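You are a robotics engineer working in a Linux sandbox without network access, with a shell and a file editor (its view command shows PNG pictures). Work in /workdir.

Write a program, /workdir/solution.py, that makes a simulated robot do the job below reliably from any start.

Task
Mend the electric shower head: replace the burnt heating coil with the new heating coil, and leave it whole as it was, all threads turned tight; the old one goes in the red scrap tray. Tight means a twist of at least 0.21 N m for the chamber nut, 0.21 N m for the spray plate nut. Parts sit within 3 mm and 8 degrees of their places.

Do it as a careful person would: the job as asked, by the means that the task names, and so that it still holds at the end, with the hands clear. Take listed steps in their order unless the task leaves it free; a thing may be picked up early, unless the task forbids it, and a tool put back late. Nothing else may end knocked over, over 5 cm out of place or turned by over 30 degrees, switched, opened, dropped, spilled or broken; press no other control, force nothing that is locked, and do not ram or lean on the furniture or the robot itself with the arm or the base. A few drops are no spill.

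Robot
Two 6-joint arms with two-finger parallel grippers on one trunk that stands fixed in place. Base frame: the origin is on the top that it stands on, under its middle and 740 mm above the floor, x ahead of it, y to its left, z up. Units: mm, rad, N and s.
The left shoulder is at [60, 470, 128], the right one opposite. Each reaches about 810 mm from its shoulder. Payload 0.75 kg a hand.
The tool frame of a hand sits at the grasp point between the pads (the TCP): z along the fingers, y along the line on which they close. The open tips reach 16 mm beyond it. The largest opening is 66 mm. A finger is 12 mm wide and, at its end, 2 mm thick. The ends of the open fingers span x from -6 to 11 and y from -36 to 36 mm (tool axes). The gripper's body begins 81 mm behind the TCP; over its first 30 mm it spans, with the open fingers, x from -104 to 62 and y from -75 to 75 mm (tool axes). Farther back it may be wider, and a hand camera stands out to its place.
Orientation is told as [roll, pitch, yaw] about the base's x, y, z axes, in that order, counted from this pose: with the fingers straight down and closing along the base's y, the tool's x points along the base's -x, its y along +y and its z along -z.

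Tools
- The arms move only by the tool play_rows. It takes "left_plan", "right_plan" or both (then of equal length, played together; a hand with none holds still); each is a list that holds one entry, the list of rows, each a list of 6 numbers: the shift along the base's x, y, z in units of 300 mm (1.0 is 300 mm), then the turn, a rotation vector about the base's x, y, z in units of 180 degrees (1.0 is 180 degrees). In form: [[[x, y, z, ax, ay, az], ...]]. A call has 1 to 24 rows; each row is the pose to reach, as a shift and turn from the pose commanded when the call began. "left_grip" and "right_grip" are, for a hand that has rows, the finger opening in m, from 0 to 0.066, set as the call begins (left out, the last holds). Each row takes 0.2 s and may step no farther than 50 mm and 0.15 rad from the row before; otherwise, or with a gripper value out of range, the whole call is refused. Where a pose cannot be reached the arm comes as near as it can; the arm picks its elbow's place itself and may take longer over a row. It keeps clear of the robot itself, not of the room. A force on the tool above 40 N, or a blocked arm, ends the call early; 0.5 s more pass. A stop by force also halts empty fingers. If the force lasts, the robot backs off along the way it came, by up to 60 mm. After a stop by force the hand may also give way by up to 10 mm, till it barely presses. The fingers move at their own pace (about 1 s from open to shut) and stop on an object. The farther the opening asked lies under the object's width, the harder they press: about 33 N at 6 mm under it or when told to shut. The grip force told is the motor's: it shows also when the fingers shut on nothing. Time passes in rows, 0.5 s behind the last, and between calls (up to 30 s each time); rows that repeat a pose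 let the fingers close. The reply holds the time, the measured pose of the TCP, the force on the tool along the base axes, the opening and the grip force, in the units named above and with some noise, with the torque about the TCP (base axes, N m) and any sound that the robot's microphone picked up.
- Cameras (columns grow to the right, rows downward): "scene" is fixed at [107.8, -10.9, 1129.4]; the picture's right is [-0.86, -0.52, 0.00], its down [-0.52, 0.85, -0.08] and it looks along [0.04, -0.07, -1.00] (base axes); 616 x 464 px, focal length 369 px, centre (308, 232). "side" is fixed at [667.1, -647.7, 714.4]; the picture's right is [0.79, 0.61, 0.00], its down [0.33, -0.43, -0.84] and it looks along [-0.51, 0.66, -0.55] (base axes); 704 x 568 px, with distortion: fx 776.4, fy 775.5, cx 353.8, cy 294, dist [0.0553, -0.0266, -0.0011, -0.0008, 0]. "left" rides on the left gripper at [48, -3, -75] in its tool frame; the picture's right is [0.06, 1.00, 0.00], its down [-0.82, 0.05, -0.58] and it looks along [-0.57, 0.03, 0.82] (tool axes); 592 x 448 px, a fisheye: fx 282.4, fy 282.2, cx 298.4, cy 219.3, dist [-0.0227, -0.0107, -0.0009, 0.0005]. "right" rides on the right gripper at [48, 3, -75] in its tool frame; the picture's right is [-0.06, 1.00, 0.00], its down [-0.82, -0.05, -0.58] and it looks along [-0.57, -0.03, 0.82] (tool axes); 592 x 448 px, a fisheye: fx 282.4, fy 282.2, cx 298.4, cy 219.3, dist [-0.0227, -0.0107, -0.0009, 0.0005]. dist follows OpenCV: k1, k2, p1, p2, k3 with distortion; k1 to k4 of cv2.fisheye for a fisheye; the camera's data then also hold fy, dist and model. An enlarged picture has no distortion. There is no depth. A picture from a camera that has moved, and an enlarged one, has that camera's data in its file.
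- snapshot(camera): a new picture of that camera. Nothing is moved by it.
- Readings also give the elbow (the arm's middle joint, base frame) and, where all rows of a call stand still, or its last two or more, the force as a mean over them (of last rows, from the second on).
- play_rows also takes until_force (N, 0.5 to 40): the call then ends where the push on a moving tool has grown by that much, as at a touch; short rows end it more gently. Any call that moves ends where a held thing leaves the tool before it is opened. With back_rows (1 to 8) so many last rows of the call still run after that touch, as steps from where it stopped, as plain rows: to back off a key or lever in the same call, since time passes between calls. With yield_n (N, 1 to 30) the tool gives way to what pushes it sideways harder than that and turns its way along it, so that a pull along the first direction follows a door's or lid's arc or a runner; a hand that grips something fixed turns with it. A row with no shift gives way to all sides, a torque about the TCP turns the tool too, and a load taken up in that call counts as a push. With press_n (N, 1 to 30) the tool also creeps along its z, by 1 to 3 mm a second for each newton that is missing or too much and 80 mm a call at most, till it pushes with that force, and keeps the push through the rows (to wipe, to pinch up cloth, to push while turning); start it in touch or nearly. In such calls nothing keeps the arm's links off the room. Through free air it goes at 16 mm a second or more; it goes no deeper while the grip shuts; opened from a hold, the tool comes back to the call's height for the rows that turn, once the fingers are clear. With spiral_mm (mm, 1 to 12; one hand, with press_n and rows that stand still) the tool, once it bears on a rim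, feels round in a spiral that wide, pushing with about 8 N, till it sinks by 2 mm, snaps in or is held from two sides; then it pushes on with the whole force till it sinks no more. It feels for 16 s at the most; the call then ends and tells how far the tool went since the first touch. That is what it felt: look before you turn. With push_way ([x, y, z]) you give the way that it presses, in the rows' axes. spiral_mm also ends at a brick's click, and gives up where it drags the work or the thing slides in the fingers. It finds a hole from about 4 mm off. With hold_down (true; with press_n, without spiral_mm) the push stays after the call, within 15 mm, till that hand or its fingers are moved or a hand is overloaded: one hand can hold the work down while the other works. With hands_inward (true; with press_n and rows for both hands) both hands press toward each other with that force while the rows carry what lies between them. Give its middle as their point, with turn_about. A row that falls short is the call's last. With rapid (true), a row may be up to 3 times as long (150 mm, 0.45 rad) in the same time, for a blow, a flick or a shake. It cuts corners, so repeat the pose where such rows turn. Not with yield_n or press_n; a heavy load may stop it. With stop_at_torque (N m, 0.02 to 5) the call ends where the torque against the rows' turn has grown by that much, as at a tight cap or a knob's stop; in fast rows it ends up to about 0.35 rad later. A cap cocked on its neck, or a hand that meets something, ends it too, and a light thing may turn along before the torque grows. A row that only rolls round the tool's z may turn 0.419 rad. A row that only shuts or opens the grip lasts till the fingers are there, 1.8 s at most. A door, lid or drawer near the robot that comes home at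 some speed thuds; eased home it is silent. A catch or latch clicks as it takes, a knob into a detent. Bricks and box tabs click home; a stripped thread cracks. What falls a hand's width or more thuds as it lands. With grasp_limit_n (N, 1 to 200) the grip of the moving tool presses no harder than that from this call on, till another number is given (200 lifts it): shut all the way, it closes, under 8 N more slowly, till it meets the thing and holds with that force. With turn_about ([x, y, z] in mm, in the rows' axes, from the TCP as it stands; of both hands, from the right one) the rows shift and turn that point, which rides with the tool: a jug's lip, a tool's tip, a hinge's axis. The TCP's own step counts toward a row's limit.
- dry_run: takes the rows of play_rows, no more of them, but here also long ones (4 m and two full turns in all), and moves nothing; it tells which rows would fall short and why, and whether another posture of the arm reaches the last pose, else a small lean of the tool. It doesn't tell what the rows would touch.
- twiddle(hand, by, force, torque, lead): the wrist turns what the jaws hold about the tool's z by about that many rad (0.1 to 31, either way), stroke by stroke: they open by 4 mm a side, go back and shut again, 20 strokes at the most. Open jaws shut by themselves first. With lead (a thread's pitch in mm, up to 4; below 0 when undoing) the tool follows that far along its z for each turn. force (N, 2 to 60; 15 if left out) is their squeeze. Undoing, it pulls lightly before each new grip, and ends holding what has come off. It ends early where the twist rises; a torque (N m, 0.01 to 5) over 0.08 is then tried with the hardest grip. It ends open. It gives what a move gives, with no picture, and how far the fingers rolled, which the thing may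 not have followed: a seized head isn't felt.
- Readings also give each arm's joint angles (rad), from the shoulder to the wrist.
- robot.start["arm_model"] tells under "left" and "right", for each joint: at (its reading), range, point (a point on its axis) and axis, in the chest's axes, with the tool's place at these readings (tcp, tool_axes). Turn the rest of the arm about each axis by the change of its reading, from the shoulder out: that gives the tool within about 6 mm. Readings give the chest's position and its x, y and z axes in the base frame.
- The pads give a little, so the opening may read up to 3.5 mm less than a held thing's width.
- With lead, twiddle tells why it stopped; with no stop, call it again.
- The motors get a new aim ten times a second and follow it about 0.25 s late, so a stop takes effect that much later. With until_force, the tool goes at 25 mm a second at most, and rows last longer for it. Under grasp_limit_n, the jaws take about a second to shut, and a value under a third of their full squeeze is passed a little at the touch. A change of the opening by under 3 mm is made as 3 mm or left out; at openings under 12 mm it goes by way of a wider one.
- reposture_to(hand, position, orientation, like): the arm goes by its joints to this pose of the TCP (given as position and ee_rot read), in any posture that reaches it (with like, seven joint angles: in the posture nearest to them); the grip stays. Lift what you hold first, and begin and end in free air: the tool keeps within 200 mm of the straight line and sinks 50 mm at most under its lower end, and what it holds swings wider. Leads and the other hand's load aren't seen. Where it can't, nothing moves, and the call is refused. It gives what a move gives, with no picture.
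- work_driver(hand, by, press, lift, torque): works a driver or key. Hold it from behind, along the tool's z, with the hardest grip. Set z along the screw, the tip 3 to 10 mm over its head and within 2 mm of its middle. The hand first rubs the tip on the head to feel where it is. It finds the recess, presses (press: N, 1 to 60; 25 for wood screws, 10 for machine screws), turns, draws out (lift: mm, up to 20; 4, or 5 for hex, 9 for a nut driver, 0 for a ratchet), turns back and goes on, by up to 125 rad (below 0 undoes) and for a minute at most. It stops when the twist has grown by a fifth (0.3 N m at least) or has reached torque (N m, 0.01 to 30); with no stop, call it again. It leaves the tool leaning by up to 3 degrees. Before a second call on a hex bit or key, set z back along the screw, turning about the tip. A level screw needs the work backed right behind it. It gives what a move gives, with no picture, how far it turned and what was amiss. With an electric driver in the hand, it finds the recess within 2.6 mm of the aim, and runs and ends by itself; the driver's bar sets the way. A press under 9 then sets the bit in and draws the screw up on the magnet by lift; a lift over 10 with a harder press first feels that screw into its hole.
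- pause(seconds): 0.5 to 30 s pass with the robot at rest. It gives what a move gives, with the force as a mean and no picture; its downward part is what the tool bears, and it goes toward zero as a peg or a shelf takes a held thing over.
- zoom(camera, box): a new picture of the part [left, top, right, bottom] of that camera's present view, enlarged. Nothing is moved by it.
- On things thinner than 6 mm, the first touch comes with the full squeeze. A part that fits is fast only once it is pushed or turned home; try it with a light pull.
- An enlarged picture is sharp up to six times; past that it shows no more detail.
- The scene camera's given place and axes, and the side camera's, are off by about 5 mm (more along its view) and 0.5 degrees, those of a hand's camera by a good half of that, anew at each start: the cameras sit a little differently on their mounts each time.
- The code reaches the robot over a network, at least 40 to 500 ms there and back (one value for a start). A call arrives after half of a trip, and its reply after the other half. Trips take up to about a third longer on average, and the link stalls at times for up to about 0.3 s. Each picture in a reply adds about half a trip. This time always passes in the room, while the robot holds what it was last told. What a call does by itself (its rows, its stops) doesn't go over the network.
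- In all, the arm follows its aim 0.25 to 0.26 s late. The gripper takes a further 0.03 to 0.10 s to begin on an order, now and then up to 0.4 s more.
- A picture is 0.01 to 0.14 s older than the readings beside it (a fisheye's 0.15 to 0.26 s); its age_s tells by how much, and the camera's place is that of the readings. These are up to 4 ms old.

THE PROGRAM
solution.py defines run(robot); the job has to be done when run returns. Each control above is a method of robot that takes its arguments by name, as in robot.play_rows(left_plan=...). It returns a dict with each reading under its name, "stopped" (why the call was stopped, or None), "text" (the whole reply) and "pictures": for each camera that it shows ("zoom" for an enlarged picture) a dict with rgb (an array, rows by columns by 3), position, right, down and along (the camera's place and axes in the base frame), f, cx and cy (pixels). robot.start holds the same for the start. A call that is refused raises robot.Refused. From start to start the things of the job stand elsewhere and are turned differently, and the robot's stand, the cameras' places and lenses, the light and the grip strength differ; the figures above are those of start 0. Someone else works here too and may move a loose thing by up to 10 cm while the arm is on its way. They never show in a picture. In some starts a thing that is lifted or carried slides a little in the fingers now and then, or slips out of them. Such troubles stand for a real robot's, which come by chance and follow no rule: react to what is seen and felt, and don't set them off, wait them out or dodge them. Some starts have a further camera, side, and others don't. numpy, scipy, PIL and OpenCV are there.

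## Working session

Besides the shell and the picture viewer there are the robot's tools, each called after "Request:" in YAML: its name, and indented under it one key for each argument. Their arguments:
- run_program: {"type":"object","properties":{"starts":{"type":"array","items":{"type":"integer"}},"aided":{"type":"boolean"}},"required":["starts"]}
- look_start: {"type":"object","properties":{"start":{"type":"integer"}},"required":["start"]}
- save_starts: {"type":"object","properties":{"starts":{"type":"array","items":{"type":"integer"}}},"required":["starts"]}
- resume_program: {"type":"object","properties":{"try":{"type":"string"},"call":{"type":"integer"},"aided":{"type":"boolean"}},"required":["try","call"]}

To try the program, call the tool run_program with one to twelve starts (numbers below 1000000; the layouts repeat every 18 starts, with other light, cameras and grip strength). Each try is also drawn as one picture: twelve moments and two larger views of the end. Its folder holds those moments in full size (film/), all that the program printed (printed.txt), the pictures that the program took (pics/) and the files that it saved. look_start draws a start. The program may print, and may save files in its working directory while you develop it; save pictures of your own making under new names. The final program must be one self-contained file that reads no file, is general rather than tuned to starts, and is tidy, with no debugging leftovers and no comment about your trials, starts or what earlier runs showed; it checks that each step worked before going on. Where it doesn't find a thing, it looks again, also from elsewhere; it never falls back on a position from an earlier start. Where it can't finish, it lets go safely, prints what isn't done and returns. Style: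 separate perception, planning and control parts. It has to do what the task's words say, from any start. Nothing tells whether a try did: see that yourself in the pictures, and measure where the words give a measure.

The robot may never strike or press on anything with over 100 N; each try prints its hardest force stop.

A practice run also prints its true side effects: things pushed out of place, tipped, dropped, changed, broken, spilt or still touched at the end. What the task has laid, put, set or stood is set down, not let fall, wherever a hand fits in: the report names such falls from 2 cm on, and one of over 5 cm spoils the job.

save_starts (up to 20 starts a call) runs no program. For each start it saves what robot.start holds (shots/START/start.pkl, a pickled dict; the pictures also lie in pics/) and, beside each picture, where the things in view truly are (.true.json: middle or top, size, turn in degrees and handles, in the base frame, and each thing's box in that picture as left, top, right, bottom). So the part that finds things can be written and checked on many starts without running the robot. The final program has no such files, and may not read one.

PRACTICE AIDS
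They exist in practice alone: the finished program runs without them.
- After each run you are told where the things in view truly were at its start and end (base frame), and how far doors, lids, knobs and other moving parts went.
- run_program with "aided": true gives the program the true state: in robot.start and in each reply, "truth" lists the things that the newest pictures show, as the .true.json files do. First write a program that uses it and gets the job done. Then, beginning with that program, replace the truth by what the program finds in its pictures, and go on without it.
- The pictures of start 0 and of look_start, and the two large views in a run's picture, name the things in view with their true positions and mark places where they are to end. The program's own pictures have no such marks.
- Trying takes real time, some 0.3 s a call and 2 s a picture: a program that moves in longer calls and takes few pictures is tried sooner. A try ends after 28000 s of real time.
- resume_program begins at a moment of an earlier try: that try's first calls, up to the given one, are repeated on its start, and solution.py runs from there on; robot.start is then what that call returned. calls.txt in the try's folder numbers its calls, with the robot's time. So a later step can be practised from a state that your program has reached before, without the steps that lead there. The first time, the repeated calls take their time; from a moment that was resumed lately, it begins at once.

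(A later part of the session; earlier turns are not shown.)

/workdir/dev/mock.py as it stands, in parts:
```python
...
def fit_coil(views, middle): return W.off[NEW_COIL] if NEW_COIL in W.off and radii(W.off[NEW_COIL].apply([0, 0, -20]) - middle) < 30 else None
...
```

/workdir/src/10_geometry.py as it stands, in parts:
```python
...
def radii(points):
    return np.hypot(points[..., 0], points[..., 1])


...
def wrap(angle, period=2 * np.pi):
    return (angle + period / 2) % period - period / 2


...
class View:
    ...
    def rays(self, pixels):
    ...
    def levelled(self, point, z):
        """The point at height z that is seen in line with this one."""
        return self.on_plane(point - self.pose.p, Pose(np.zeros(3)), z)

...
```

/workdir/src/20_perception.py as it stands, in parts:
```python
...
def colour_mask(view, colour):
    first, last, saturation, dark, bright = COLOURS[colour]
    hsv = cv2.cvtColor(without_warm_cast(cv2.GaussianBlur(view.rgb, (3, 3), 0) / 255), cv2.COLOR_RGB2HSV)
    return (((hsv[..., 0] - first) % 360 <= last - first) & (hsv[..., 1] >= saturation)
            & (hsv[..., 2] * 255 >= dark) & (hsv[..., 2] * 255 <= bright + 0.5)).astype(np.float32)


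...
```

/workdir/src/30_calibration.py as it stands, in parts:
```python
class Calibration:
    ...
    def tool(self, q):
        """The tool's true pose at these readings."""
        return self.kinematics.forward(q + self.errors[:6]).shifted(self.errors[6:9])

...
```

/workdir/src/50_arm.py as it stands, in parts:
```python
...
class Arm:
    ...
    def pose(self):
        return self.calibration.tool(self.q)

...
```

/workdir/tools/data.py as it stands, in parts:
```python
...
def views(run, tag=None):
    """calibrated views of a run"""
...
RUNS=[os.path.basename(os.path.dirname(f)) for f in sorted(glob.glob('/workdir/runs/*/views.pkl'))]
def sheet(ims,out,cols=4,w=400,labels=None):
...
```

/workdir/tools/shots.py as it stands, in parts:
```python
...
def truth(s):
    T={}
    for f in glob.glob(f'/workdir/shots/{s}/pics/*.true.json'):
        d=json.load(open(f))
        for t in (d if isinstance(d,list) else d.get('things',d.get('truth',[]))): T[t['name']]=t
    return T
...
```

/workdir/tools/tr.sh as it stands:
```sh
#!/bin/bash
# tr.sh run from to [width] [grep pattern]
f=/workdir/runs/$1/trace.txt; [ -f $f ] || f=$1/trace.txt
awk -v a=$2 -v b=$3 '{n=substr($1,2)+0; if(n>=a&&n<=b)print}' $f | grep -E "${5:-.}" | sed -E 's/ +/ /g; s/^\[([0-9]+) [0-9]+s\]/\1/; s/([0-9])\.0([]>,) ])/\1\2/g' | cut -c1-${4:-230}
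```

View /workdir/runs/028_start8/film.png

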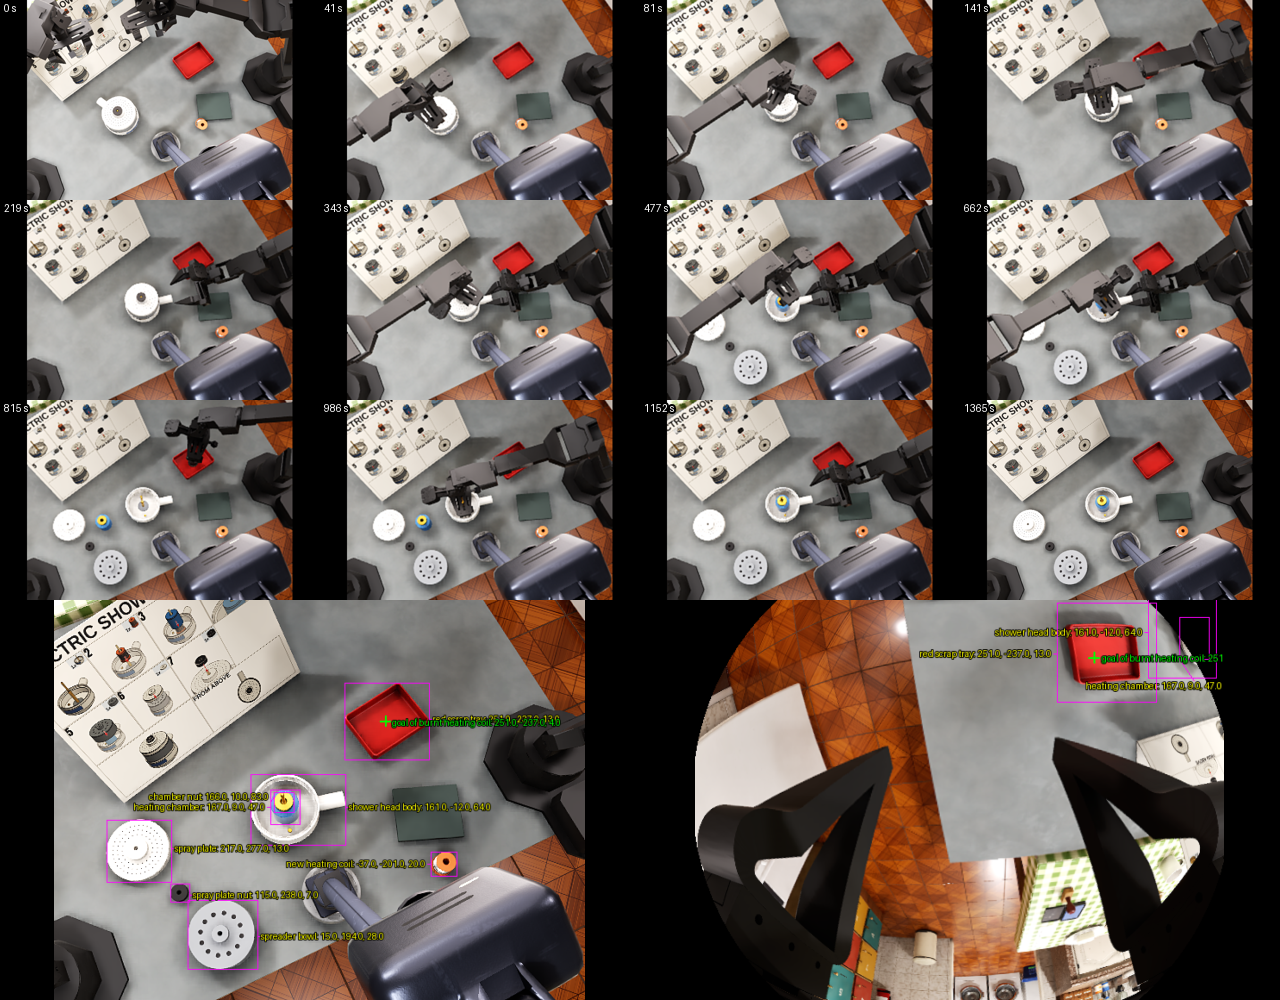

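```bash
cd /workdir && tools/tr.sh 028_start8 314 600 215 | grep -v -E "find_part\(view (spray plate|spreader bowl) <[^>]*> (12|25)\) \{|find_tip|can_reach|let_go|unload|restate" | head -120
```

```text
315 clasp(R 32) R@<157.8 7.6 61.5 y-102 t150.7> w31 {body 165 9 0-128 y-102 t0}
316 bear_down(L 7 [-1.4 0.2 2.4 0 -0.9 -0]) = True L@<155.1 14.7 116.4 y102 t98.4> w5 f[0.8 -2.9 9.2] {body 165 9 0-128 y-102 t0}
317 bear_down(R -6 [1.3 0.3 1.9 0 0.5 0]) = True R@<157.6 7.6 61.5 y-102 t150.7> w31 f[-0.6 -0.6 -6.9] {body 165 9 0-128 y-102 t0}
318 bear_down(L 10 [-1.4 0.2 2.4 0 -0.9 -0]) = True L@<155.1 14.7 116.4 y102 t98.6> w5 f[0.1 4 17.3] {body 165 9 0-128 y-102 t0}
319 bear_down(R -9 [1.3 0.3 1.9 0 0.5 0]) = True R@<157.5 7.7 61.6 y-102 t150.6> w31 f[-0.3 -1.3 -6.7] {body 165 9 0-128 y-102 t0}
320 bear_down(L 12 [-1.4 0.2 2.4 0 -0.9 -0]) = True L@<155.1 14.6 116.4 y102 t98.9> w5 f[-1 4.5 21.7] {body 165 9 0-128 y-102 t0}
321 <play_rows> ['heard: pop'] bear_down
321 bear_down(R -11 [1.3 0.3 1.9 0 0.5 0]) = True R@<157.9 9 64.7 y-102 t150.1> w31 f[-1.4 -8.6 -9.8] pop{body 165 9 0-128 y-102 t0}
322 bear_down(R 0 [1.3 0.3 1.9 0 0.5 0]) = True R@<158.3 8.8 64.8 y-102 t150.1> w31 f[0.7 2.3 1.3] pop{body 165 9 0-128 y-102 t0}
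323 bear_down(L 0 [-1.4 0.2 2.4 0 -0.9 -0]) = True L@<155.3 14.6 116 y103 t98.3> w5 f[1.2 -1.7 0.4] {body 165 9 0-128 y-102 t0}
333 find_part(view body <156.2 7.7 52 y0 t0> 12) = <157.4 8.9 52.1 y-0 t0.1> {body 165 9 0-128 y-102 t0}
333 find_part(view burnt coil <157.6 9.1 67 y0 t0> 6 4) = <157 8.5 66.4 y-0 t0.2> {burnt 165 10 26-66 y169 t0}
336 reach(R <157 8.5 105.4 y-101 t0> <157 8.5 73.4 y-101 t0>) miss [0.4 -0.7 -1]
338 clasp(R 32 20) R@<157.4 8.4 72.4 y-102 t0.7> w33 {body 165 9 0-128 y-102 t0}
340 find_part(view body <157.6 9.1 52 y0 t0> 10) = <157.1 9.1 52.1 y0 t0.1> {body 165 9 0-128 y-102 t0}
340 comes_free(R) = True R@<156.8 9.1 82.9 y-102 t1.3> w33{body 165 9 0-128 y-102 t0}
344 find_tray(view [150 0 0] 420) = <246.8 -234.8 0 y101 t0> {tray 251 -237 0-25 y-81 t0}
344 >set_down(R [246.8 -234.8 4])
348 set_down R@<246.2 -234.3 49.7 y-128 t0.1> w66
351 find_part(view burnt coil <246.8 -234.8 44 y0 t0> 18 4 0.005) = <245.4 -234.1 43.7 y-0 t0.2> {burnt 247 -235 4-44 y143 t0}
351 ===== 9 fit the new coil
359 fit_coil((view,view) [-38.8 -207.3 20.2]) {new -37 -201 0-40 y0 t0}
363 find_places(view new coil [150 0 0] 420) = ([174 161 20],[251.5 -242.5 20],[-39.3 -204.1 20]) {new -37 -201 0-40 y0 t0}
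370 fit_coil((view,view) [174 161 20]) {new -37 -201 0-40 y0 t0}
380 fit_coil((view,view) [251.5 -242.5 20]) = <245.1 -234 41.7 y-0 t8.9> {new -37 -201 0-40 y0 t0}
380 free_spot(R 19 [247.2 -231.8 21.9] ..) = [270 -96 0]
384 reach(R <244.3 -234.8 48.6 y-128 t8.9>) miss [-0.2 0.3 -0.4]
386 clasp(R 32 20) R@<244.3 -235 47.2 y-127 t8.9> w33 {body 165 9 0-128 y-102 t0}
399 fit_coil((view,view) [270.1 -95.7 21.1]) = <267.6 -100.8 38.1 y-0 t2.2> {new -37 -201 0-40 y0 t0}
403 find_part(view body <157.6 9.1 52 y0 t0> 12) = <157.4 9.3 52 y0 t0> {body 165 9 0-128 y-102 t0}
407 find_part(view new coil <267.6 -100.8 38.1 y0 t0> 18 4 0.005) = <267.3 -101 39.4 y-0 t0.2> {new -37 -201 0-40 y0 t0}
412 reach(R <267.3 -101 78.4 y-119 t0> <267.3 -101 46.4 y-119 t0>) miss [0.1 0.2 0.7]
414 clasp(R 32 20) R@<265.2 -101.4 45 y-120 t1> w33 {body 165 9 0-128 y-102 t0}
415 >thread_on(R)
418 find_part(view new coil <157.9 12.2 181.9 y18 t1.1> 7 4 0.01) = <156 15 180.6 y18 t0.4> {new -37 -201 0-40 y0 t0}
423 peck from [157.5 8.3 130.7] to [157.5 7.9 115.3] goal [157.6 9 121] {new -37 -201 0-40 y0 t0} {body 165 9 0-128 y-102 t0}
428 peck from [158.4 9.2 87.3] to [157.9 7.7 73.2] goal [157.6 9 76] {new -37 -201 0-40 y0 t0} {body 165 9 0-128 y-102 t0}
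430 thread_on R@<157.3 5.7 71.3 y-101 t0.3> w66
433 find_part(view body <157.6 9 52 y0 t0> 12) = <157.5 9.1 52 y0 t0.1> {body 165 9 0-128 y-102 t0}
433 find_part(view new coil <157.6 8.8 67 y0 t0> 6 4) = <157.3 8.4 66.6 y-0 t0.2> {new -37 -201 0-40 y0 t0}
436 reach(R <157.3 8.4 84 y-101 t0> across=1 height=1.5) miss [0.4 -0.5 -0.2]
437 bear_down(R 8 [1.3 0.5 1.3 0 1.4 -0]) = True R@<157.4 7.4 80.3 y-101 t0.6> w19 f[-0.7 -4.4 7.1] {body 165 9 0-128 y-102 t0}
438 bear_down(R 12 [1.3 0.5 1.3 0 1.4 -0]) = True R@<157.3 7.1 80.1 y-101 t0.8> w19 f[-1.5 -5.6 13.8] {body 165 9 0-128 y-102 t0}
439 <play_rows> ['heard: snap'] bear_down
439 bear_down(R 15 [1.3 0.5 1.3 0 1.4 -0]) = True R@<157.6 7.8 78.9 y-101 t1> w18 f[-0.7 -6.1 17.6] snap{body 165 9 0-128 y-102 t0}
440 bear_down(R 0 [1.3 0.5 1.3 0 1.4 -0]) = True R@<157.7 8.6 79.2 y-101 t0.8> w19 f[2.6 7.8 2] snap{body 165 9 0-128 y-102 t0}
441 ===== 10 put the chamber back
444 find_part(view body <157.6 8.8 52 y0 t0> 25) = <157.5 9.1 52.2 y-0 t0> {body 165 9 0-128 y-102 t0}
445 find_pipe((view) [157.6 9.2 0]) = -1.75 {body 165 9 0-128 y-102 t0}
451 reach(R <140.9 -85.3 36 y-102 t120> across=1.5 height=2 tries=3) miss [1.1 -0 1.4]
451 reach_from_side(R <140.9 -85.3 36 y-102 t120>) q[1.3 0.1 2.6 0 -0.6 -0]
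453 clasp(R 26) R@<141.2 -85.3 37.1 y-102 t119.9> w27 {body 165 10 0-128 y-101 t0}
457 find_part(view body <157.6 9.2 52 y0 t0> 12) = <156.8 7.6 52.1 y0 t0.1> {body 165 10 0-128 y-101 t0}
461 find_part(view chamber <161.4 159.2 50.4 y0 t0> 18 4 0.005) = <161.4 159.1 50.3 y-0 t0.2> {chamber 168 160 0-50 y174 t0}
465 reach(L <161.4 159.1 84.3 y108 t0> <161.4 159.1 52.3 y108 t0>) miss [-0.3 0.7 -0.5]
467 clasp(L 48 20) L@<160.6 158.9 52.1 y108 t0.6> w48 {body 165 10 0-128 y-101 t0}
468 >thread_on(L)
471 find_part(view chamber <155.2 8.4 191 y-7 t0.2> 7 4 0.01) = <154.2 7.8 190.5 y-7 t1> {chamber 163 10 141-191 y168 t0}
476 peck from [156.6 7.9 131.2] to [156.3 8.1 120.8] goal [156.7 8 121] {chamber 165 9 78-129 y168 t1} {body 165 10 0-129 y-101 t0}
479 peck from [156.5 8.1 86.4] to [156.6 7.9 76.3] goal [156.7 8 76] {chamber 165 9 33-84 y168 t0} {body 165 10 0-129 y-101 t0}
481 thread_on L@<157.3 7.6 73.9 y102 t0.2> w66
484 find_part(view body <156.7 8 52 y0 t0> 12) = <156.5 7.2 52.3 y-0 t0.1> {body 165 10 0-128 y-101 t0}
484 find_part(view chamber <156.5 7.2 74 y0 t0> 6 4) = <156.8 6.5 72.2 y-0 t0.1> {chamber 165 8 22-72 y167 t0}
484 ===== 11 put the chamber nut back
487 find_part(view body <156.5 7.2 52 y0 t0> 12) = <156.5 7.2 52.3 y0 t0.1> {body 165 10 0-128 y-101 t0}
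489 find_part(view chamber nut <155.2 -10.6 17.1 y0 t0> 18 4 0.005) = <157.7 -11.5 15.8 y-0 t0> {nut 165 9 78-89 y-170 t0}
492 find_part(view chamber nut <155.2 -10.6 11.5 y0 t0> 130 4 0.005) = <170.4 -5.5 10.2 y-0 t0.1> {nut 165 9 78-89 y-169 t0}
494 find_part(view chamber nut <170.4 -5.5 10.2 y0 t0> 18 4 0.005) = <166.3 -12.5 1.8 y-0 t0> {nut 165 9 78-89 y-169 t0}
496 <play_rows> stopped in row 21 (left hand): the force on the tool passed its limit at 53 N (the readings are from after the stop) reach
496 !reach the left hand was stopped: stopped in row 21 (left hand): the force on the tool passed its limit at 53 N (the readings are from after the stop); the commanded pose is now the measured one
496 ##### TROUBLE the left hand was stopped: stopped in row 21 (left hand): the force on the tool passed its limit at 53 N (the readings are from after the stop); the commanded pose is now the measured one
504 ===== 11 put the chamber nut back
508 find_part(view body <156.5 7.2 52 y0 t0> 25) = <158.3 9.5 52.1 y0 t0> {body 166 9 0-128 y-102 t0}
509 find_pipe((view) [158.3 9.5 0]) = -1.75 {body 166 9 0-128 y-102 t0}
513 reach(R <141.6 -85.1 36 y-102 t120> across=1.5 height=2 tries=3) miss [1 0.1 0.4]
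513 reach_from_side(R <141.6 -85.1 36 y-102 t120>) q[1.3 0.2 2.6 0 -0.6 -0]
515 clasp(R 26) R@<141.8 -85 36.1 y-102 t119.9> w27 {body 166 9 0-128 y-102 t0}
519 find_part(view body <158.3 9.5 52 y0 t0> 12) = <157.5 7.7 52.3 y-0 t0> {body 166 9 0-128 y-102 t0}
523 find_part(view chamber nut <166.3 -12.5 1.8 y0 t0> 18 4 0.005) {nut 166 10 77-89 y-170 t0}
526 find_part(view chamber nut <166.3 -12.5 11.5 y0 t0> 130 4 0.005) = <167.5 -6.6 6.7 y0 t0> {nut 166 10 77-89 y-170 t0}
528 find_part(view chamber nut <167.5 -6.6 6.7 y0 t0> 18 4 0.005) {nut 166 10 77-89 y-170 t0}
531 find_part(view chamber nut <316.3 -12.5 11.5 y0 t0> 130 4 0.005) {nut 166 10 77-89 y-170 t0}
533 find_part(view chamber nut <166.3 137.5 11.5 y0 t0> 130 4 0.005) {nut 166 10 77-89 y-170 t0}
535 find_part(view chamber nut <16.3 -12.5 11.5 y0 t0> 130 4 0.005) = <-86.4 -47.6 17.6 y0 t0.1> {nut 166 10 77-89 y-170 t0}
535 ##### TROUBLE the left hand can't reach [-129. -64. 190.]
541 ===== 11 put the chamber nut back
544 find_part(view body <157.4 8.1 52 y0 t0> 25) = <158.5 9.3 52.1 y-0 t0.1> {body 166 9 0-128 y-102 t0}
545 find_pipe((view) [158.6 9.3 0]) = -1.75 {body 166 9 0-128 y-102 t0}
552 reach(R <141.9 -85.2 36 y-102 t120> across=1.5 height=2 tries=3) miss [-0.3 0 -0]
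552 reach_from_side(R <141.9 -85.2 36 y-102 t120>) q[1.3 0.1 2.6 0 -0.6 -0]
554 clasp(R 26) R@<141.5 -85.3 36.5 y-103 t121.9> w27 {body 167 9 0-128 y-102 t0}
558 find_part(view body <158.6 9.3 52 y0 t0> 12) = <157.6 7.9 52.5 y-0 t0.2> {body 167 10 0-129 y-102 t0}
560 find_part(view chamber nut <166.3 -12.5 1.8 y0 t0> 18 4 0.005) = <169.7 -8.1 9.5 y0 t0.1> {nut 167 11 78-90 y-170 t1}
562 <play_rows> stopped in row 21 (left hand): the force on the tool passed its limit at 47 N (the readings are from after the stop) reach
562 !reach the left hand was stopped: stopped in row 21 (left hand): the force on the tool passed its limit at 47 N (the readings are from after the stop); the commanded pose is now the measured one
562 ##### TROUBLE the left hand was stopped: stopped in row 21 (left hand): the force on the tool passed its limit at 47 N (the readings are from after the stop); the commanded pose is now the measured one
570 ===== 11 put the chamber nut back
573 find_part(view body <157.9 8.6 52 y0 t0> 25) = <158.6 9.8 52.1 y0 t0.1> {body 166 10 0-128 y-103 t0}
574 find_pipe((view) [158.6 9.8 0]) = -1.76 {body 166 10 0-128 y-103 t0}
578 reach(R <140.3 -84.4 36 y-102 t120> across=1.5 height=2 tries=3) miss [-0.4 -1.4 -1.8]
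578 reach_from_side(R <140.3 -84.4 36 y-102 t120>) q[1.3 0.2 2.6 0 -0.6 -0]
580 clasp(R 26) R@<139.8 -86 34 y-102 t120.2> w26 {body 166 10 0-128 y-103 t0}
584 find_part(view body <158.6 9.8 52 y0 t0> 12) = <157.8 7.9 51.9 y-0 t0> {body 166 10 0-128 y-103 t0}
586 find_part(view chamber nut <169.7 -8.1 9.5 y0 t0> 18 4 0.005) = <152.1 -12.3 17.1 y0 t0> {nut 166 10 77-89 y-171 t0}
588 <play_rows> stopped in row 22 (left hand): the force on the tool passed its limit at 43 N (the readings are from after the stop) reach
588 !reach the left hand was stopped: stopped in row 22 (left hand): the force on the tool passed its limit at 43 N (the readings are from after the stop); the commanded pose is now the measured one
588 ##### TROUBLE the left hand was stopped: stopped in row 22 (left hand): the force on the tool passed its limit at 43 N (the readings are from after the stop); the commanded pose is now the measured one
596 end cpu 18
```

```bash
cd /workdir && tools/tr.sh 028_start2 74 100 260; echo; tools/tr.sh 028_start35 70 160 230 | grep -v -E "unload|let_go"; echo; grep -B4 "TROUBLE the right hand was stopped" runs/028_start10/trace.txt | cut -c1-300
```

```text
75 fit 7 78 (<159.6 9.5 116 y-9 t0>,0.122)
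75 calibrate(R doubt=3) = True <159.6 9.5 0 y-102 t0> q[55.1 0.4 -6 -79.3 -42.8 49.6] foot[-1 -0.7 -3.2] cam[0.2 1.2 -2.7]{body 165 11 0-128 y-101 t0}
75 ===== 2 stand the new coil ready
80 find_places(view new coil [150 0 0] 420) = ([24.8 -314.9 20]) {new 30 -317 -7-42 y170 t93}
80 let_go(L) L@<301.4 469.1 321.3 y180 t0.1> w66
88 fit_coil((view,view) [24.8 -314.9 20]) = <29.6 -342.8 16.4 y-17 t90.9> {new 30 -317 -7-42 y170 t93}
88 free_spot(R 19 [35.5 -323.7 16.8] ..) = [-42 -292 0]
89 <dry_run> ["right hand would fall short: row 1, 2, 3, 4, 5, 6, 7, 8 (row 1: the arm would meet the robot's body; short by 6 mm and 0.07 rad; no clear posture reaches the last pose from here)"] can_reach
89 can_reach(R <34.6 -326.7 74.7 y-107 t0> <34.6 -326.7 19.7 y-107 t0>) = False
90 <dry_run> ["right hand would fall short: row 2, 7, 8 (row 2: the arm would meet the robot's body; short by 5 mm and 0 rad; no clear posture reaches the last pose from here; it does with the tool turned by [ can_reach
90 can_reach(R <39.4 -311.2 72.3 y-107 t17.2> <34.6 -326.7 19.7 y-107 t17.2>) = False
91 <dry_run> ["right hand would fall short: row 1, 2, 3, 4, 5, 6, 7, 8 (row 1: the arm would meet the robot's body; short by 26 mm and 0.244 rad; no clear posture reaches the last pose from here)"] can_reach
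91 can_reach(R <29.8 -342.2 72.3 y-107 t17.2> <34.6 -326.7 19.7 y-107 t17.2>) = False
92 <dry_run> ["right hand would fall short: row 7, 8 (row 7: the arm would meet the robot's body; short by 4 mm and 0 rad; no clear posture reaches the last pose from here; it does with the tool turned by [-0. can_reach
92 can_reach(R <43.1 -299.2 66.6 y-107 t148.5> <34.6 -326.7 19.7 y-107 t148.5>) = False
92 can_reach(R <26.1 -354.2 66.6 y-107 t148.5> <34.6 -326.7 19.7 y-107 t148.5>) = False
92 ##### TROUBLE the hand can't get at the new coil
92 >unload(L)
92 unload
92 let_go(L) L@<301.4 469.1 321.3 y180 t0.1> w66
92 >unload(R)
92 unload
92 let_go(R) R@<25 -313.9 121.2 y-75 t0.4> w66
95 ===== 2 stand the new coil ready
95 let_go(L) L@<301.4 469.1 321.3 y180 t0.1> w66

74 find_places(view new coil [150 0 0] 420) = ([166.6 173.1 20]) {new 165 170 -7-42 y132 t93}
82 fit_coil((view,view) [166.6 173.1 20]) = <150.2 157.9 15.8 y-63 t92.9> {new 165 170 -7-42 y132 t93}
82 free_spot(L 19 [167.1 168.5 16.8] ..) = [290 332 0]
83 can_reach(L <164.4 166.8 74.7 y32 t0> <164.4 166.8 19.7 y32 t0>) = True
84 can_reach(L <290 332 81 y59 t0> <290 332 21 y59 t0>) = True
88 reach(L <164.4 166.8 19.7 y32 t0>) miss [-0.1 0.3 0.8]
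90 clasp(L 32 20) L@<163.8 166 21 y32 t0.6> w30 {body 193 -10 0-128 y105 t0}
104 fit_coil((view,view) [291.9 335.7 16.8]) {new 289 337 -7-42 y159 t93}
107 find_places(view new coil [150 0 0] 420) = ([290.4 340.2 20]) {new 289 337 -7-42 y159 t93}
114 fit_coil((view,view) [290.4 340.2 20]) {new 289 337 -7-42 y159 t93}
118 find_places(view new coil [150 0 0] 420) = () {new 289 337 -7-42 y159 t93}
120 find_places(view new coil [150 0 0] 420) = () {new 289 337 -7-42 y159 t93}
122 find_places(view new coil [150 0 0] 420) = () {new 289 337 -7-42 y159 t93}
125 find_places(view new coil [150 0 0] 420) = () {new 289 337 -7-42 y159 t93}
127 find_places(view new coil [150 0 0] 420) = ([553 -387 20]) {new 289 337 -7-42 y159 t93}
129 find_places(view new coil [150 0 0] 420) = ([539.9 -391.7 20]) {new 289 337 -7-42 y159 t93}
136 fit_coil((view,view) [539.9 -391.7 20]) {new 289 337 -7-42 y159 t93}
139 ##### TROUBLE the new coil isn't to be seen
139 ===== 2 stand the new coil ready
146 fit_coil((view,view) [291.9 335.7 16.8]) {new 289 337 -7-42 y159 t93}
149 find_places(view new coil [150 0 0] 420) = ([291.9 339.4 20]) {new 289 337 -7-42 y159 t93}
156 fit_coil((view,view) [291.9 339.4 20]) {new 289 337 -7-42 y159 t93}
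160 find_places(view new coil [150 0 0] 420) = () {new 289 337 -7-42 y159 t93}

[665 1364s] find_part(view spray plate nut <155.3 16.4 132.0 y0 t0.0> 6 4) = <154.6 17.8 130.5 y-0 t0.0> {nut 153 19 116-130 y-116 t0}
[665 1364s] ===== 17 put the head back in its place
[669 1375s] let_go(R) R@<136.9 -78.0 35.4 y-100 t120.0> w66
[671 1378s]   <play_rows> ["right hand out of reach, approached as far as the arm can: row 5 (row 5: the arm can't take that pose from this posture; short by 6.0 mm and 0.052 rad)"]
[671 1378s] ##### TROUBLE the right hand was stopped: out of reach
```

```bash
cd /workdir && cat tools/data.py tools/t_coil.py tools/t_parts.py tools/lib.py
```

```text
exec(open('/workdir/tools/lib.py').read())
import os
def views(run, tag=None):
    """calibrated views of a run"""
    V=pickle.load(open(f'/workdir/runs/{run}/views.pkl','rb'))
    files=[f for f in sorted(glob.glob(f'/workdir/runs/{run}/pics/*.png'),key=lambda f:int(os.path.basename(f).split('_')[0])) if not os.path.basename(f).startswith('000_') and 'scene' not in f and 'side' not in f]
    assert len(files)==len(V),(run,len(files),len(V))
    out=[]
    for f,(n,d) in zip(files,sorted(V.items())):
        if tag and not any(d['tag'].startswith(t) for t in ([tag] if isinstance(tag,str) else tag)): continue
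        v=View(load(f)); v.pose=Pose(*d['pose']); v.tool=Pose(*d['tool']); v.opening=d['opening']; v.truth=d['truth']; v.tag=d['tag']; v.n=n; v.file=f; v.side=d['side']; v.zoom=d['zoom']; v.run=run
        out.append(v)
    return out
RUNS=[os.path.basename(os.path.dirname(f)) for f in sorted(glob.glob('/workdir/runs/*/views.pkl'))]
def sheet(ims,out,cols=4,w=400,labels=None):
    rows=(len(ims)+cols-1)//cols; hs=[int(i.shape[0]*w/i.shape[1]) for i in ims]; h=min(max(hs),w)
    M=np.zeros((rows*h,cols*w,3),np.uint8)
    for j,im in enumerate(ims):
        s=min(w/im.shape[1],h/im.shape[0]); im=cv2.resize(im if im.ndim==3 else np.dstack([im]*3),None,fx=s,fy=s,interpolation=cv2.INTER_AREA)[:h,:w].copy()
        if labels: cv2.putText(im,labels[j],(4,14),0,0.45,(255,0,255),1,cv2.LINE_AA)
        M[(j//cols)*h:(j//cols)*h+im.shape[0],(j%cols)*w:(j%cols)*w+im.shape[1]]=im
    Image.fromarray(M).save(out)
exec(open('/workdir/tools/data.py').read())
import time
for r in RUNS:
    V=views(r,'new coil')
    if not V: continue
    t=V[0].truth['new heating coil']; c=np.array(t['centre'])
    for pair in ((0,1),(1,2)):
        t0=time.time(); vs=[V[i] for i in pair]; p=fit_coil(vs,at_height(c+[4,-3,0],22))
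        print(r,pair,p and (p.p-20*p.axis-c,round(np.degrees(p.tilt),1),round(np.degrees(bearing(p.axis)))),t['tilt'],'%.1f'%(time.time()-t0))
exec(open('/workdir/tools/data.py').read())
import sys,time
NAMES={'spray plate nut':PLATE_NUT,'spray plate':PLATE,'spreader bowl':BOWL,'chamber nut':CHAMBER_NUT,'heating chamber':CHAMBER,'burnt heating coil':OLD_COIL,'new heating coil':NEW_COIL}
def cases():
    for r in RUNS:
        for v in views(r,['nut','on head','table','in hand','coil','bare','lifted']):
            kind=[k for k in ['nut','on head','table','in hand','coil','bare','lifted'] if v.tag.startswith(k)][0]
            name=v.tag[len(kind)+1:]
            if kind=='coil' or name=='old': name='burnt heating coil'
            if kind=='bare': name='shower head body'
            t=v.truth.get(name)
            if t is None: continue
            part=NAMES.get(name,BODY); c=np.array(t['centre'],float)
            c=at_height(c-23*heading(np.radians(t['yaw']+90)),BODY.top) if part is BODY else c+UP*part.height/2
            yield v,{'nut':'on head','coil':'on head','lifted':'in hand'}.get(kind,kind),part,c,t
def draw(v,part,pose,col=(0,255,0)):
    im=v.rgb.copy()
    if pose is not None:
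        P=part.holes.points if part.holes else np.vstack([circle(r,z,60) for r,z in part.edges])
        for p in v.project(pose.apply(P)): cv2.circle(im,tuple((p*16).round().astype(int)),20,col,-1,cv2.LINE_AA,4)
    return im
if __name__=='__main__':
    rng=np.random.default_rng(0); res={}; bad=[]
    for v,kind,part,c,t in cases():
        if len(sys.argv)>1 and part.name!=sys.argv[1]: continue
        if t['tilt']>2: continue
        g=Pose(c+np.r_[rng.uniform(-4,4,2),0]); t0=time.time(); v.share=v.votes=0
        pose=find_part(v,part,g,12,4 if kind=='in hand' else 0,0.03 if kind=='in hand' else 0.005)
        if pose is None: bad.append((v,part,None)); print('MISS',v.run,v.n,v.tag,v.share,v.votes); continue
        res.setdefault((part.name,kind,v.zoom),[]).append([*(pose.p-c),np.degrees(pose.tilt),v.share,v.votes,time.time()-t0])
    for k,a in sorted(res.items()):
        a=np.array(a); print(k,len(a),'mean',a.mean(0),'sd',a.std(0)[:4],'min',a.min(0)[4:6])
    if bad: sheet([draw(*b) for b in bad[:20]],'v/a.png',5,360,[b[0].run[4:]+b[0].tag for b in bad[:20]])
import glob, json, pickle, numpy as np
from PIL import Image
np.set_printoptions(suppress=True, precision=2, linewidth=200)
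for _f in sorted(glob.glob('/workdir/src/*.py')): exec(compile(open(_f).read(), _f, 'exec'))
def load(path):
    p=json.load(open(path.replace('.png','.json'))); p['rgb']=np.array(Image.open(path).convert('RGB')); return p
def told(r,side):
    roll,pitch,yaw=r[side+'_ee_rot']
    return Pose(r[side+'_position'],turn([0,0,yaw])@turn([0,pitch,0])@turn([roll,0,0])@FINGERS_DOWN)
```

```bash
cd /workdir && cat > tools/t_coil.py <<'E'
exec(open('/workdir/tools/data.py').read())
import sys,time
def pairs():
    for r in [r for r in RUNS if r>='026']:
        V=[v for v in views(r) if v.zoom and 'new coil' in v.tag and 'find_part' not in v.tag]
        for a,b in zip(V,V[1:]):
            if b.n==a.n+2 and radii(a.tool.p-b.tool.p)<8 and abs(wrap(a.tool.yaw-b.tool.yaw))>1.5: yield r,a,b
if __name__=='__main__':
    ims=[];lab=[]
    for r,a,b in pairs():
        c=np.array(a.truth.get('new heating coil',{'centre':[0,0,0]})['centre'])
        # where the zoom is centred
        m=a.levelled(a.pose.p+a.rays(a.size/2),20)
        t0=time.time(); p=fit_coil([a,b],m); true=radii(c-m)<35
        print(r,a.n,'true' if true else 'FALSE',p and ((p.p-20*p.axis-c).round(1),round(np.degrees(p.tilt),1)),a.truth.get('new heating coil',{}).get('tilt'))
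        if (p is None)==true:
            for v in (a,b): ims+=[v.rgb,(colour_mask(v,'orange')*255).astype(np.uint8)]; lab+=[r[4:]+' %d'%v.n,'']
    if ims: sheet(ims[:24],'v/a.png',8,230,lab)
E
OMP_NUM_THREADS=1 python3 tools/t_coil.py
```

```text
026_start0 79 true (array([-4.1,  2.3, -0.1]), np.float64(0.9)) 0
026_start1 87 true (array([-1.1, -0.5,  0.5]), np.float64(0.7)) 0
026_start13 82 true (array([-3.8, -2.3,  0.5]), np.float64(0.2)) 0
026_start14 77 true None 23
026_start14 93 true (array([-0.9, -0.5,  2.4]), np.float64(0.3)) 0
026_start17 83 true (array([ 3.2, -1.4, -0.2]), np.float64(93.4)) 93
026_start17 101 true (array([ 3.8, -0.2, -0.8]), np.float64(93.1)) 93
026_start17 120 true (array([ 3.3,  0.2, -0.4]), np.float64(0.4)) 0
026_start2 83 true (array([ 6.1, -6.6, -0.2]), np.float64(91.6)) 93
026_start2 95 true (array([ 6.2, -6.6, -0.1]), np.float64(91.7)) 93
026_start2 107 true (array([ 6.2, -6.7, -0.2]), np.float64(91.7)) 93
026_start2 119 true (array([ 6. , -6.7, -0. ]), np.float64(91.3)) 93
026_start3 78 true (array([ 3.1, -2.9,  1.1]), np.float64(0.4)) 0
026_start34 92 true (array([ 1.7, -0.8,  0.4]), np.float64(0.2)) 0
026_start4 78 true (array([-2.4, -1.3,  0.9]), np.float64(0.3)) 0
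026_start4 94 true (array([-2.3, -0.9, -0.1]), np.float64(0.7)) 0
026_start6 89 true (array([ 2.8, -0.1, -0.8]), np.float64(21.9)) 21
026_start6 106 true (array([ 0.2,  0.1, -0.4]), np.float64(0.6)) 0
026_start8 80 true (array([-3.1, -5.1, -0.3]), np.float64(20.2)) 19
026_start8 92 true (array([-3.1, -5.3,  0. ]), np.float64(20.1)) 19
026_start8 104 true (array([-3.2, -4.9, -0.5]), np.float64(20.5)) 19
026_start8 116 true (array([-3.2, -5.1, -0.4]), np.float64(20.4)) 19
026_start9 79 true (array([-7.3, -0.5,  0.9]), np.float64(0.5)) 0
028_start10 92 true (array([-8. ,  3.3,  0.3]), np.float64(1.2)) 0
028_start10 320 true (array([-8. ,  3.3,  1. ]), np.float64(1.0)) 0
028_start11 84 true (array([-0.7, -1.2, -0.5]), np.float64(20.9)) 19
028_start11 104 true (array([-1. , -1.5,  0.2]), np.float64(0.9)) 0
028_start11 339 true (array([-0.9, -1.6,  0.2]), np.float64(0.7)) 0
028_start12 78 true (array([ 4.3, -0.5,  1. ]), np.float64(0.9)) 0
028_start12 312 true (array([ 4.7, -0.4,  1.1]), np.float64(0.9)) 0
028_start15 80 true (array([2. , 1.9, 0.8]), np.float64(0.4)) 0
028_start15 320 true (array([2.1, 2.1, 0.7]), np.float64(0.3)) 0
028_start16 81 true (array([-4.6, -4.6,  0.9]), np.float64(0.2)) 0
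028_start16 328 true (array([-4.5, -4.8,  1.2]), np.float64(0.2)) 0
028_start18 91 true (array([-10.7,  -2.3,  -0.1]), np.float64(0.8)) 0
028_start18 320 true (array([-10.7,  -2. ,  -0.1]), np.float64(0.5)) 0
028_start2 85 true (array([ 5.5, -6.6, -0.2]), np.float64(90.9)) 93
028_start2 100 true (array([ 5.6, -6.7, -0.1]), np.float64(91.3)) 93
028_start2 115 true (array([ 5.7, -6.8, -0. ]), np.float64(90.9)) 93
028_start2 130 true (array([ 5.6, -6.6, -0.4]), np.float64(91.3)) 93
028_start22 81 true (array([-2.6, -2.4, -0.6]), np.float64(0.2)) 0
028_start22 102 true (array([-3.1, -2.6,  0.2]), np.float64(0.1)) 0
028_start22 326 true (array([-3.4, -2.7,  0.5]), np.float64(0.3)) 0
028_start35 79 true (array([ 2.1, -1.5, -0.2]), np.float64(93.1)) 93
028_start35 101 true None 93
028_start35 111 true None 93
028_start35 133 FALSE None 93
028_start35 143 true None 93
028_start35 153 true None 93
028_start35 176 true None 93
028_start35 186 true None 93
028_start35 209 true None 93
028_start35 219 true None 93
028_start35 241 FALSE None 93
028_start5 82 true (array([ 5.4, -0.4,  0.3]), np.float64(0.4)) 0
028_start5 321 true (array([ 5.4, -0.6,  0.7]), np.float64(0.3)) 0
028_start7 81 true None 0
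028_start7 320 true (array([ 1.3, -0.3,  0.5]), np.float64(0.6)) 0
028_start8 81 true (array([-3. , -4.3, -0.6]), np.float64(20.2)) 19
028_start8 101 true None 0
028_start8 356 true None 0
028_start8 367 FALSE None 0
028_start8 377 FALSE (array([284.2, -30.8,   1.9]), np.float64(8.9)) 0
028_start8 396 FALSE (array([304.8, 100.9,  -1.9]), np.float64(2.1)) 0
```

View /workdir/v/a.png

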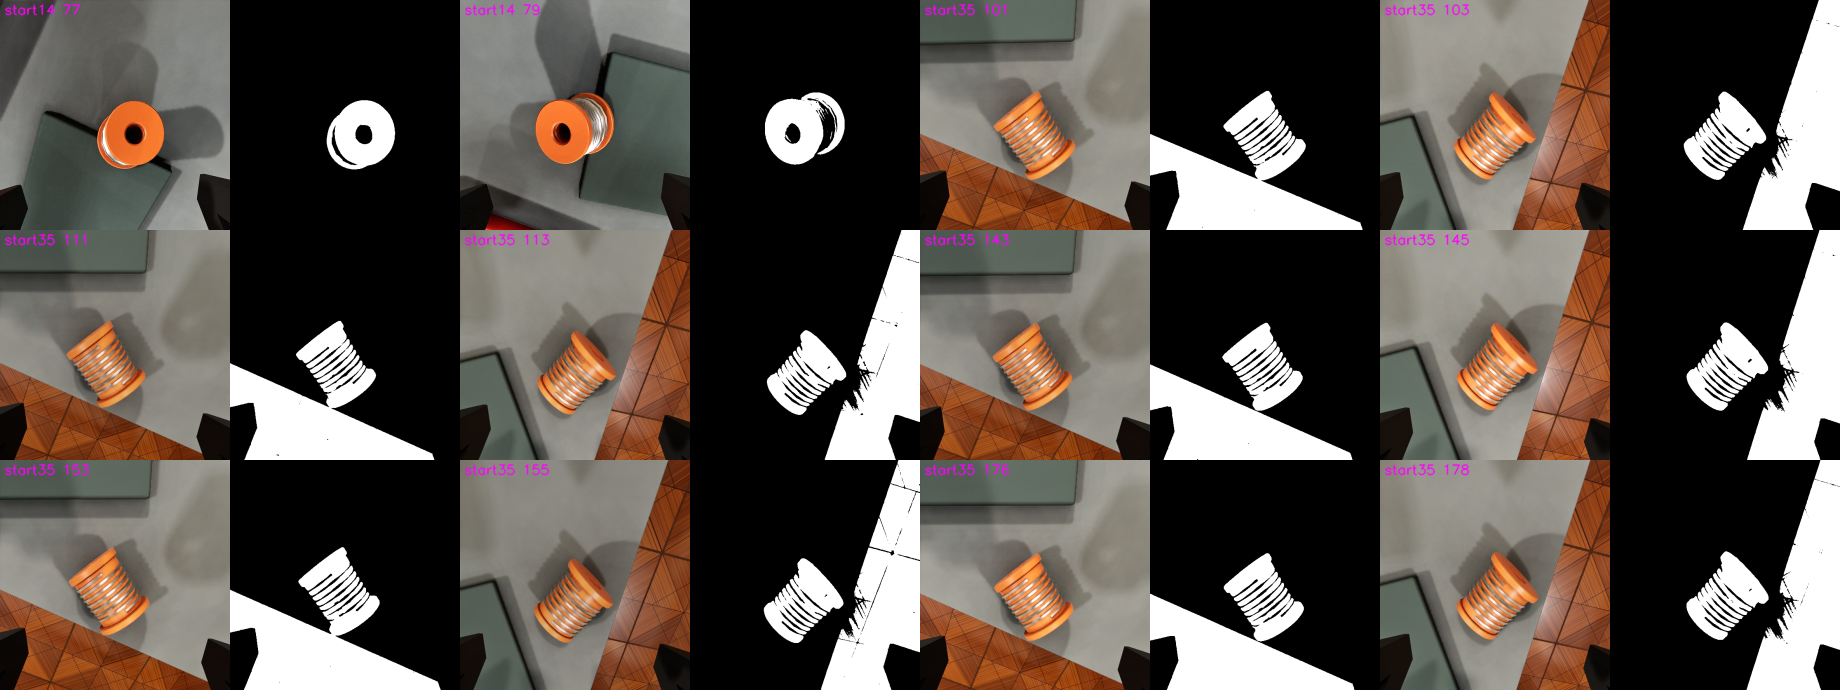

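```bash
cd /workdir && cat > /tmp/x.py <<'E'
__name__='x'
exec(open('/workdir/tools/t_coil.py').read())
ims=[];lab=[]
for r,a,b in pairs():
    if (r[4:],a.n) in (('start7',81),('start8',101),('start8',356),('start8',367),('start8',377),('start8',396)):
        for v in (a,b): ims+=[v.rgb,(colour_mask(v,'orange')*255).astype(np.uint8)]; lab+=[r[4:]+' %d'%v.n,'']
sheet(ims[:24],'v/a.png',8,230,lab)
E
python3 /tmp/x.py; grep fit_coil runs/028_start{7,8}/trace.txt | cut -c1-200
```

```text
runs/028_start7/trace.txt:[84 130s] fit_coil((view,view) [216.0 257.0 20.0]) = <233.6 253.7 49.2 y0 t1.0> {new 232 254 9-49 y-76 t0}
runs/028_start7/trace.txt:[323 658s] fit_coil((view,view) [233.3 253.8 29.2]) = <233.5 253.7 49.5 y0 t0.6> {new 232 254 9-49 y-76 t0}
runs/028_start8/trace.txt:[84 167s] fit_coil((view,view) [15.4 -151.8 20.0]) = <7.5 -151.0 43.2 y1 t20.2> {new 17 -149 -3-52 y35 t19}
runs/028_start8/trace.txt:[104 203s] fit_coil((view,view) [-39.3 -207.7 22.1]) = <-39.0 -207.0 40.2 y0 t1.0> {new -37 -201 0-40 y0 t0}
runs/028_start8/trace.txt:[359 831s] fit_coil((view,view) [-38.8 -207.3 20.2]) {new -37 -201 0-40 y0 t0}
runs/028_start8/trace.txt:[370 857s] fit_coil((view,view) [174.0 161.0 20.0]) {new -37 -201 0-40 y0 t0}
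runs/028_start8/trace.txt:[380 880s] fit_coil((view,view) [251.5 -242.5 20.0]) = <245.1 -234.0 41.7 y-0 t8.9> {new -37 -201 0-40 y0 t0}
runs/028_start8/trace.txt:[399 914s] fit_coil((view,view) [270.1 -95.7 21.1]) = <267.6 -100.8 38.1 y-0 t2.2> {new -37 -201 0-40 y0 t0}
```

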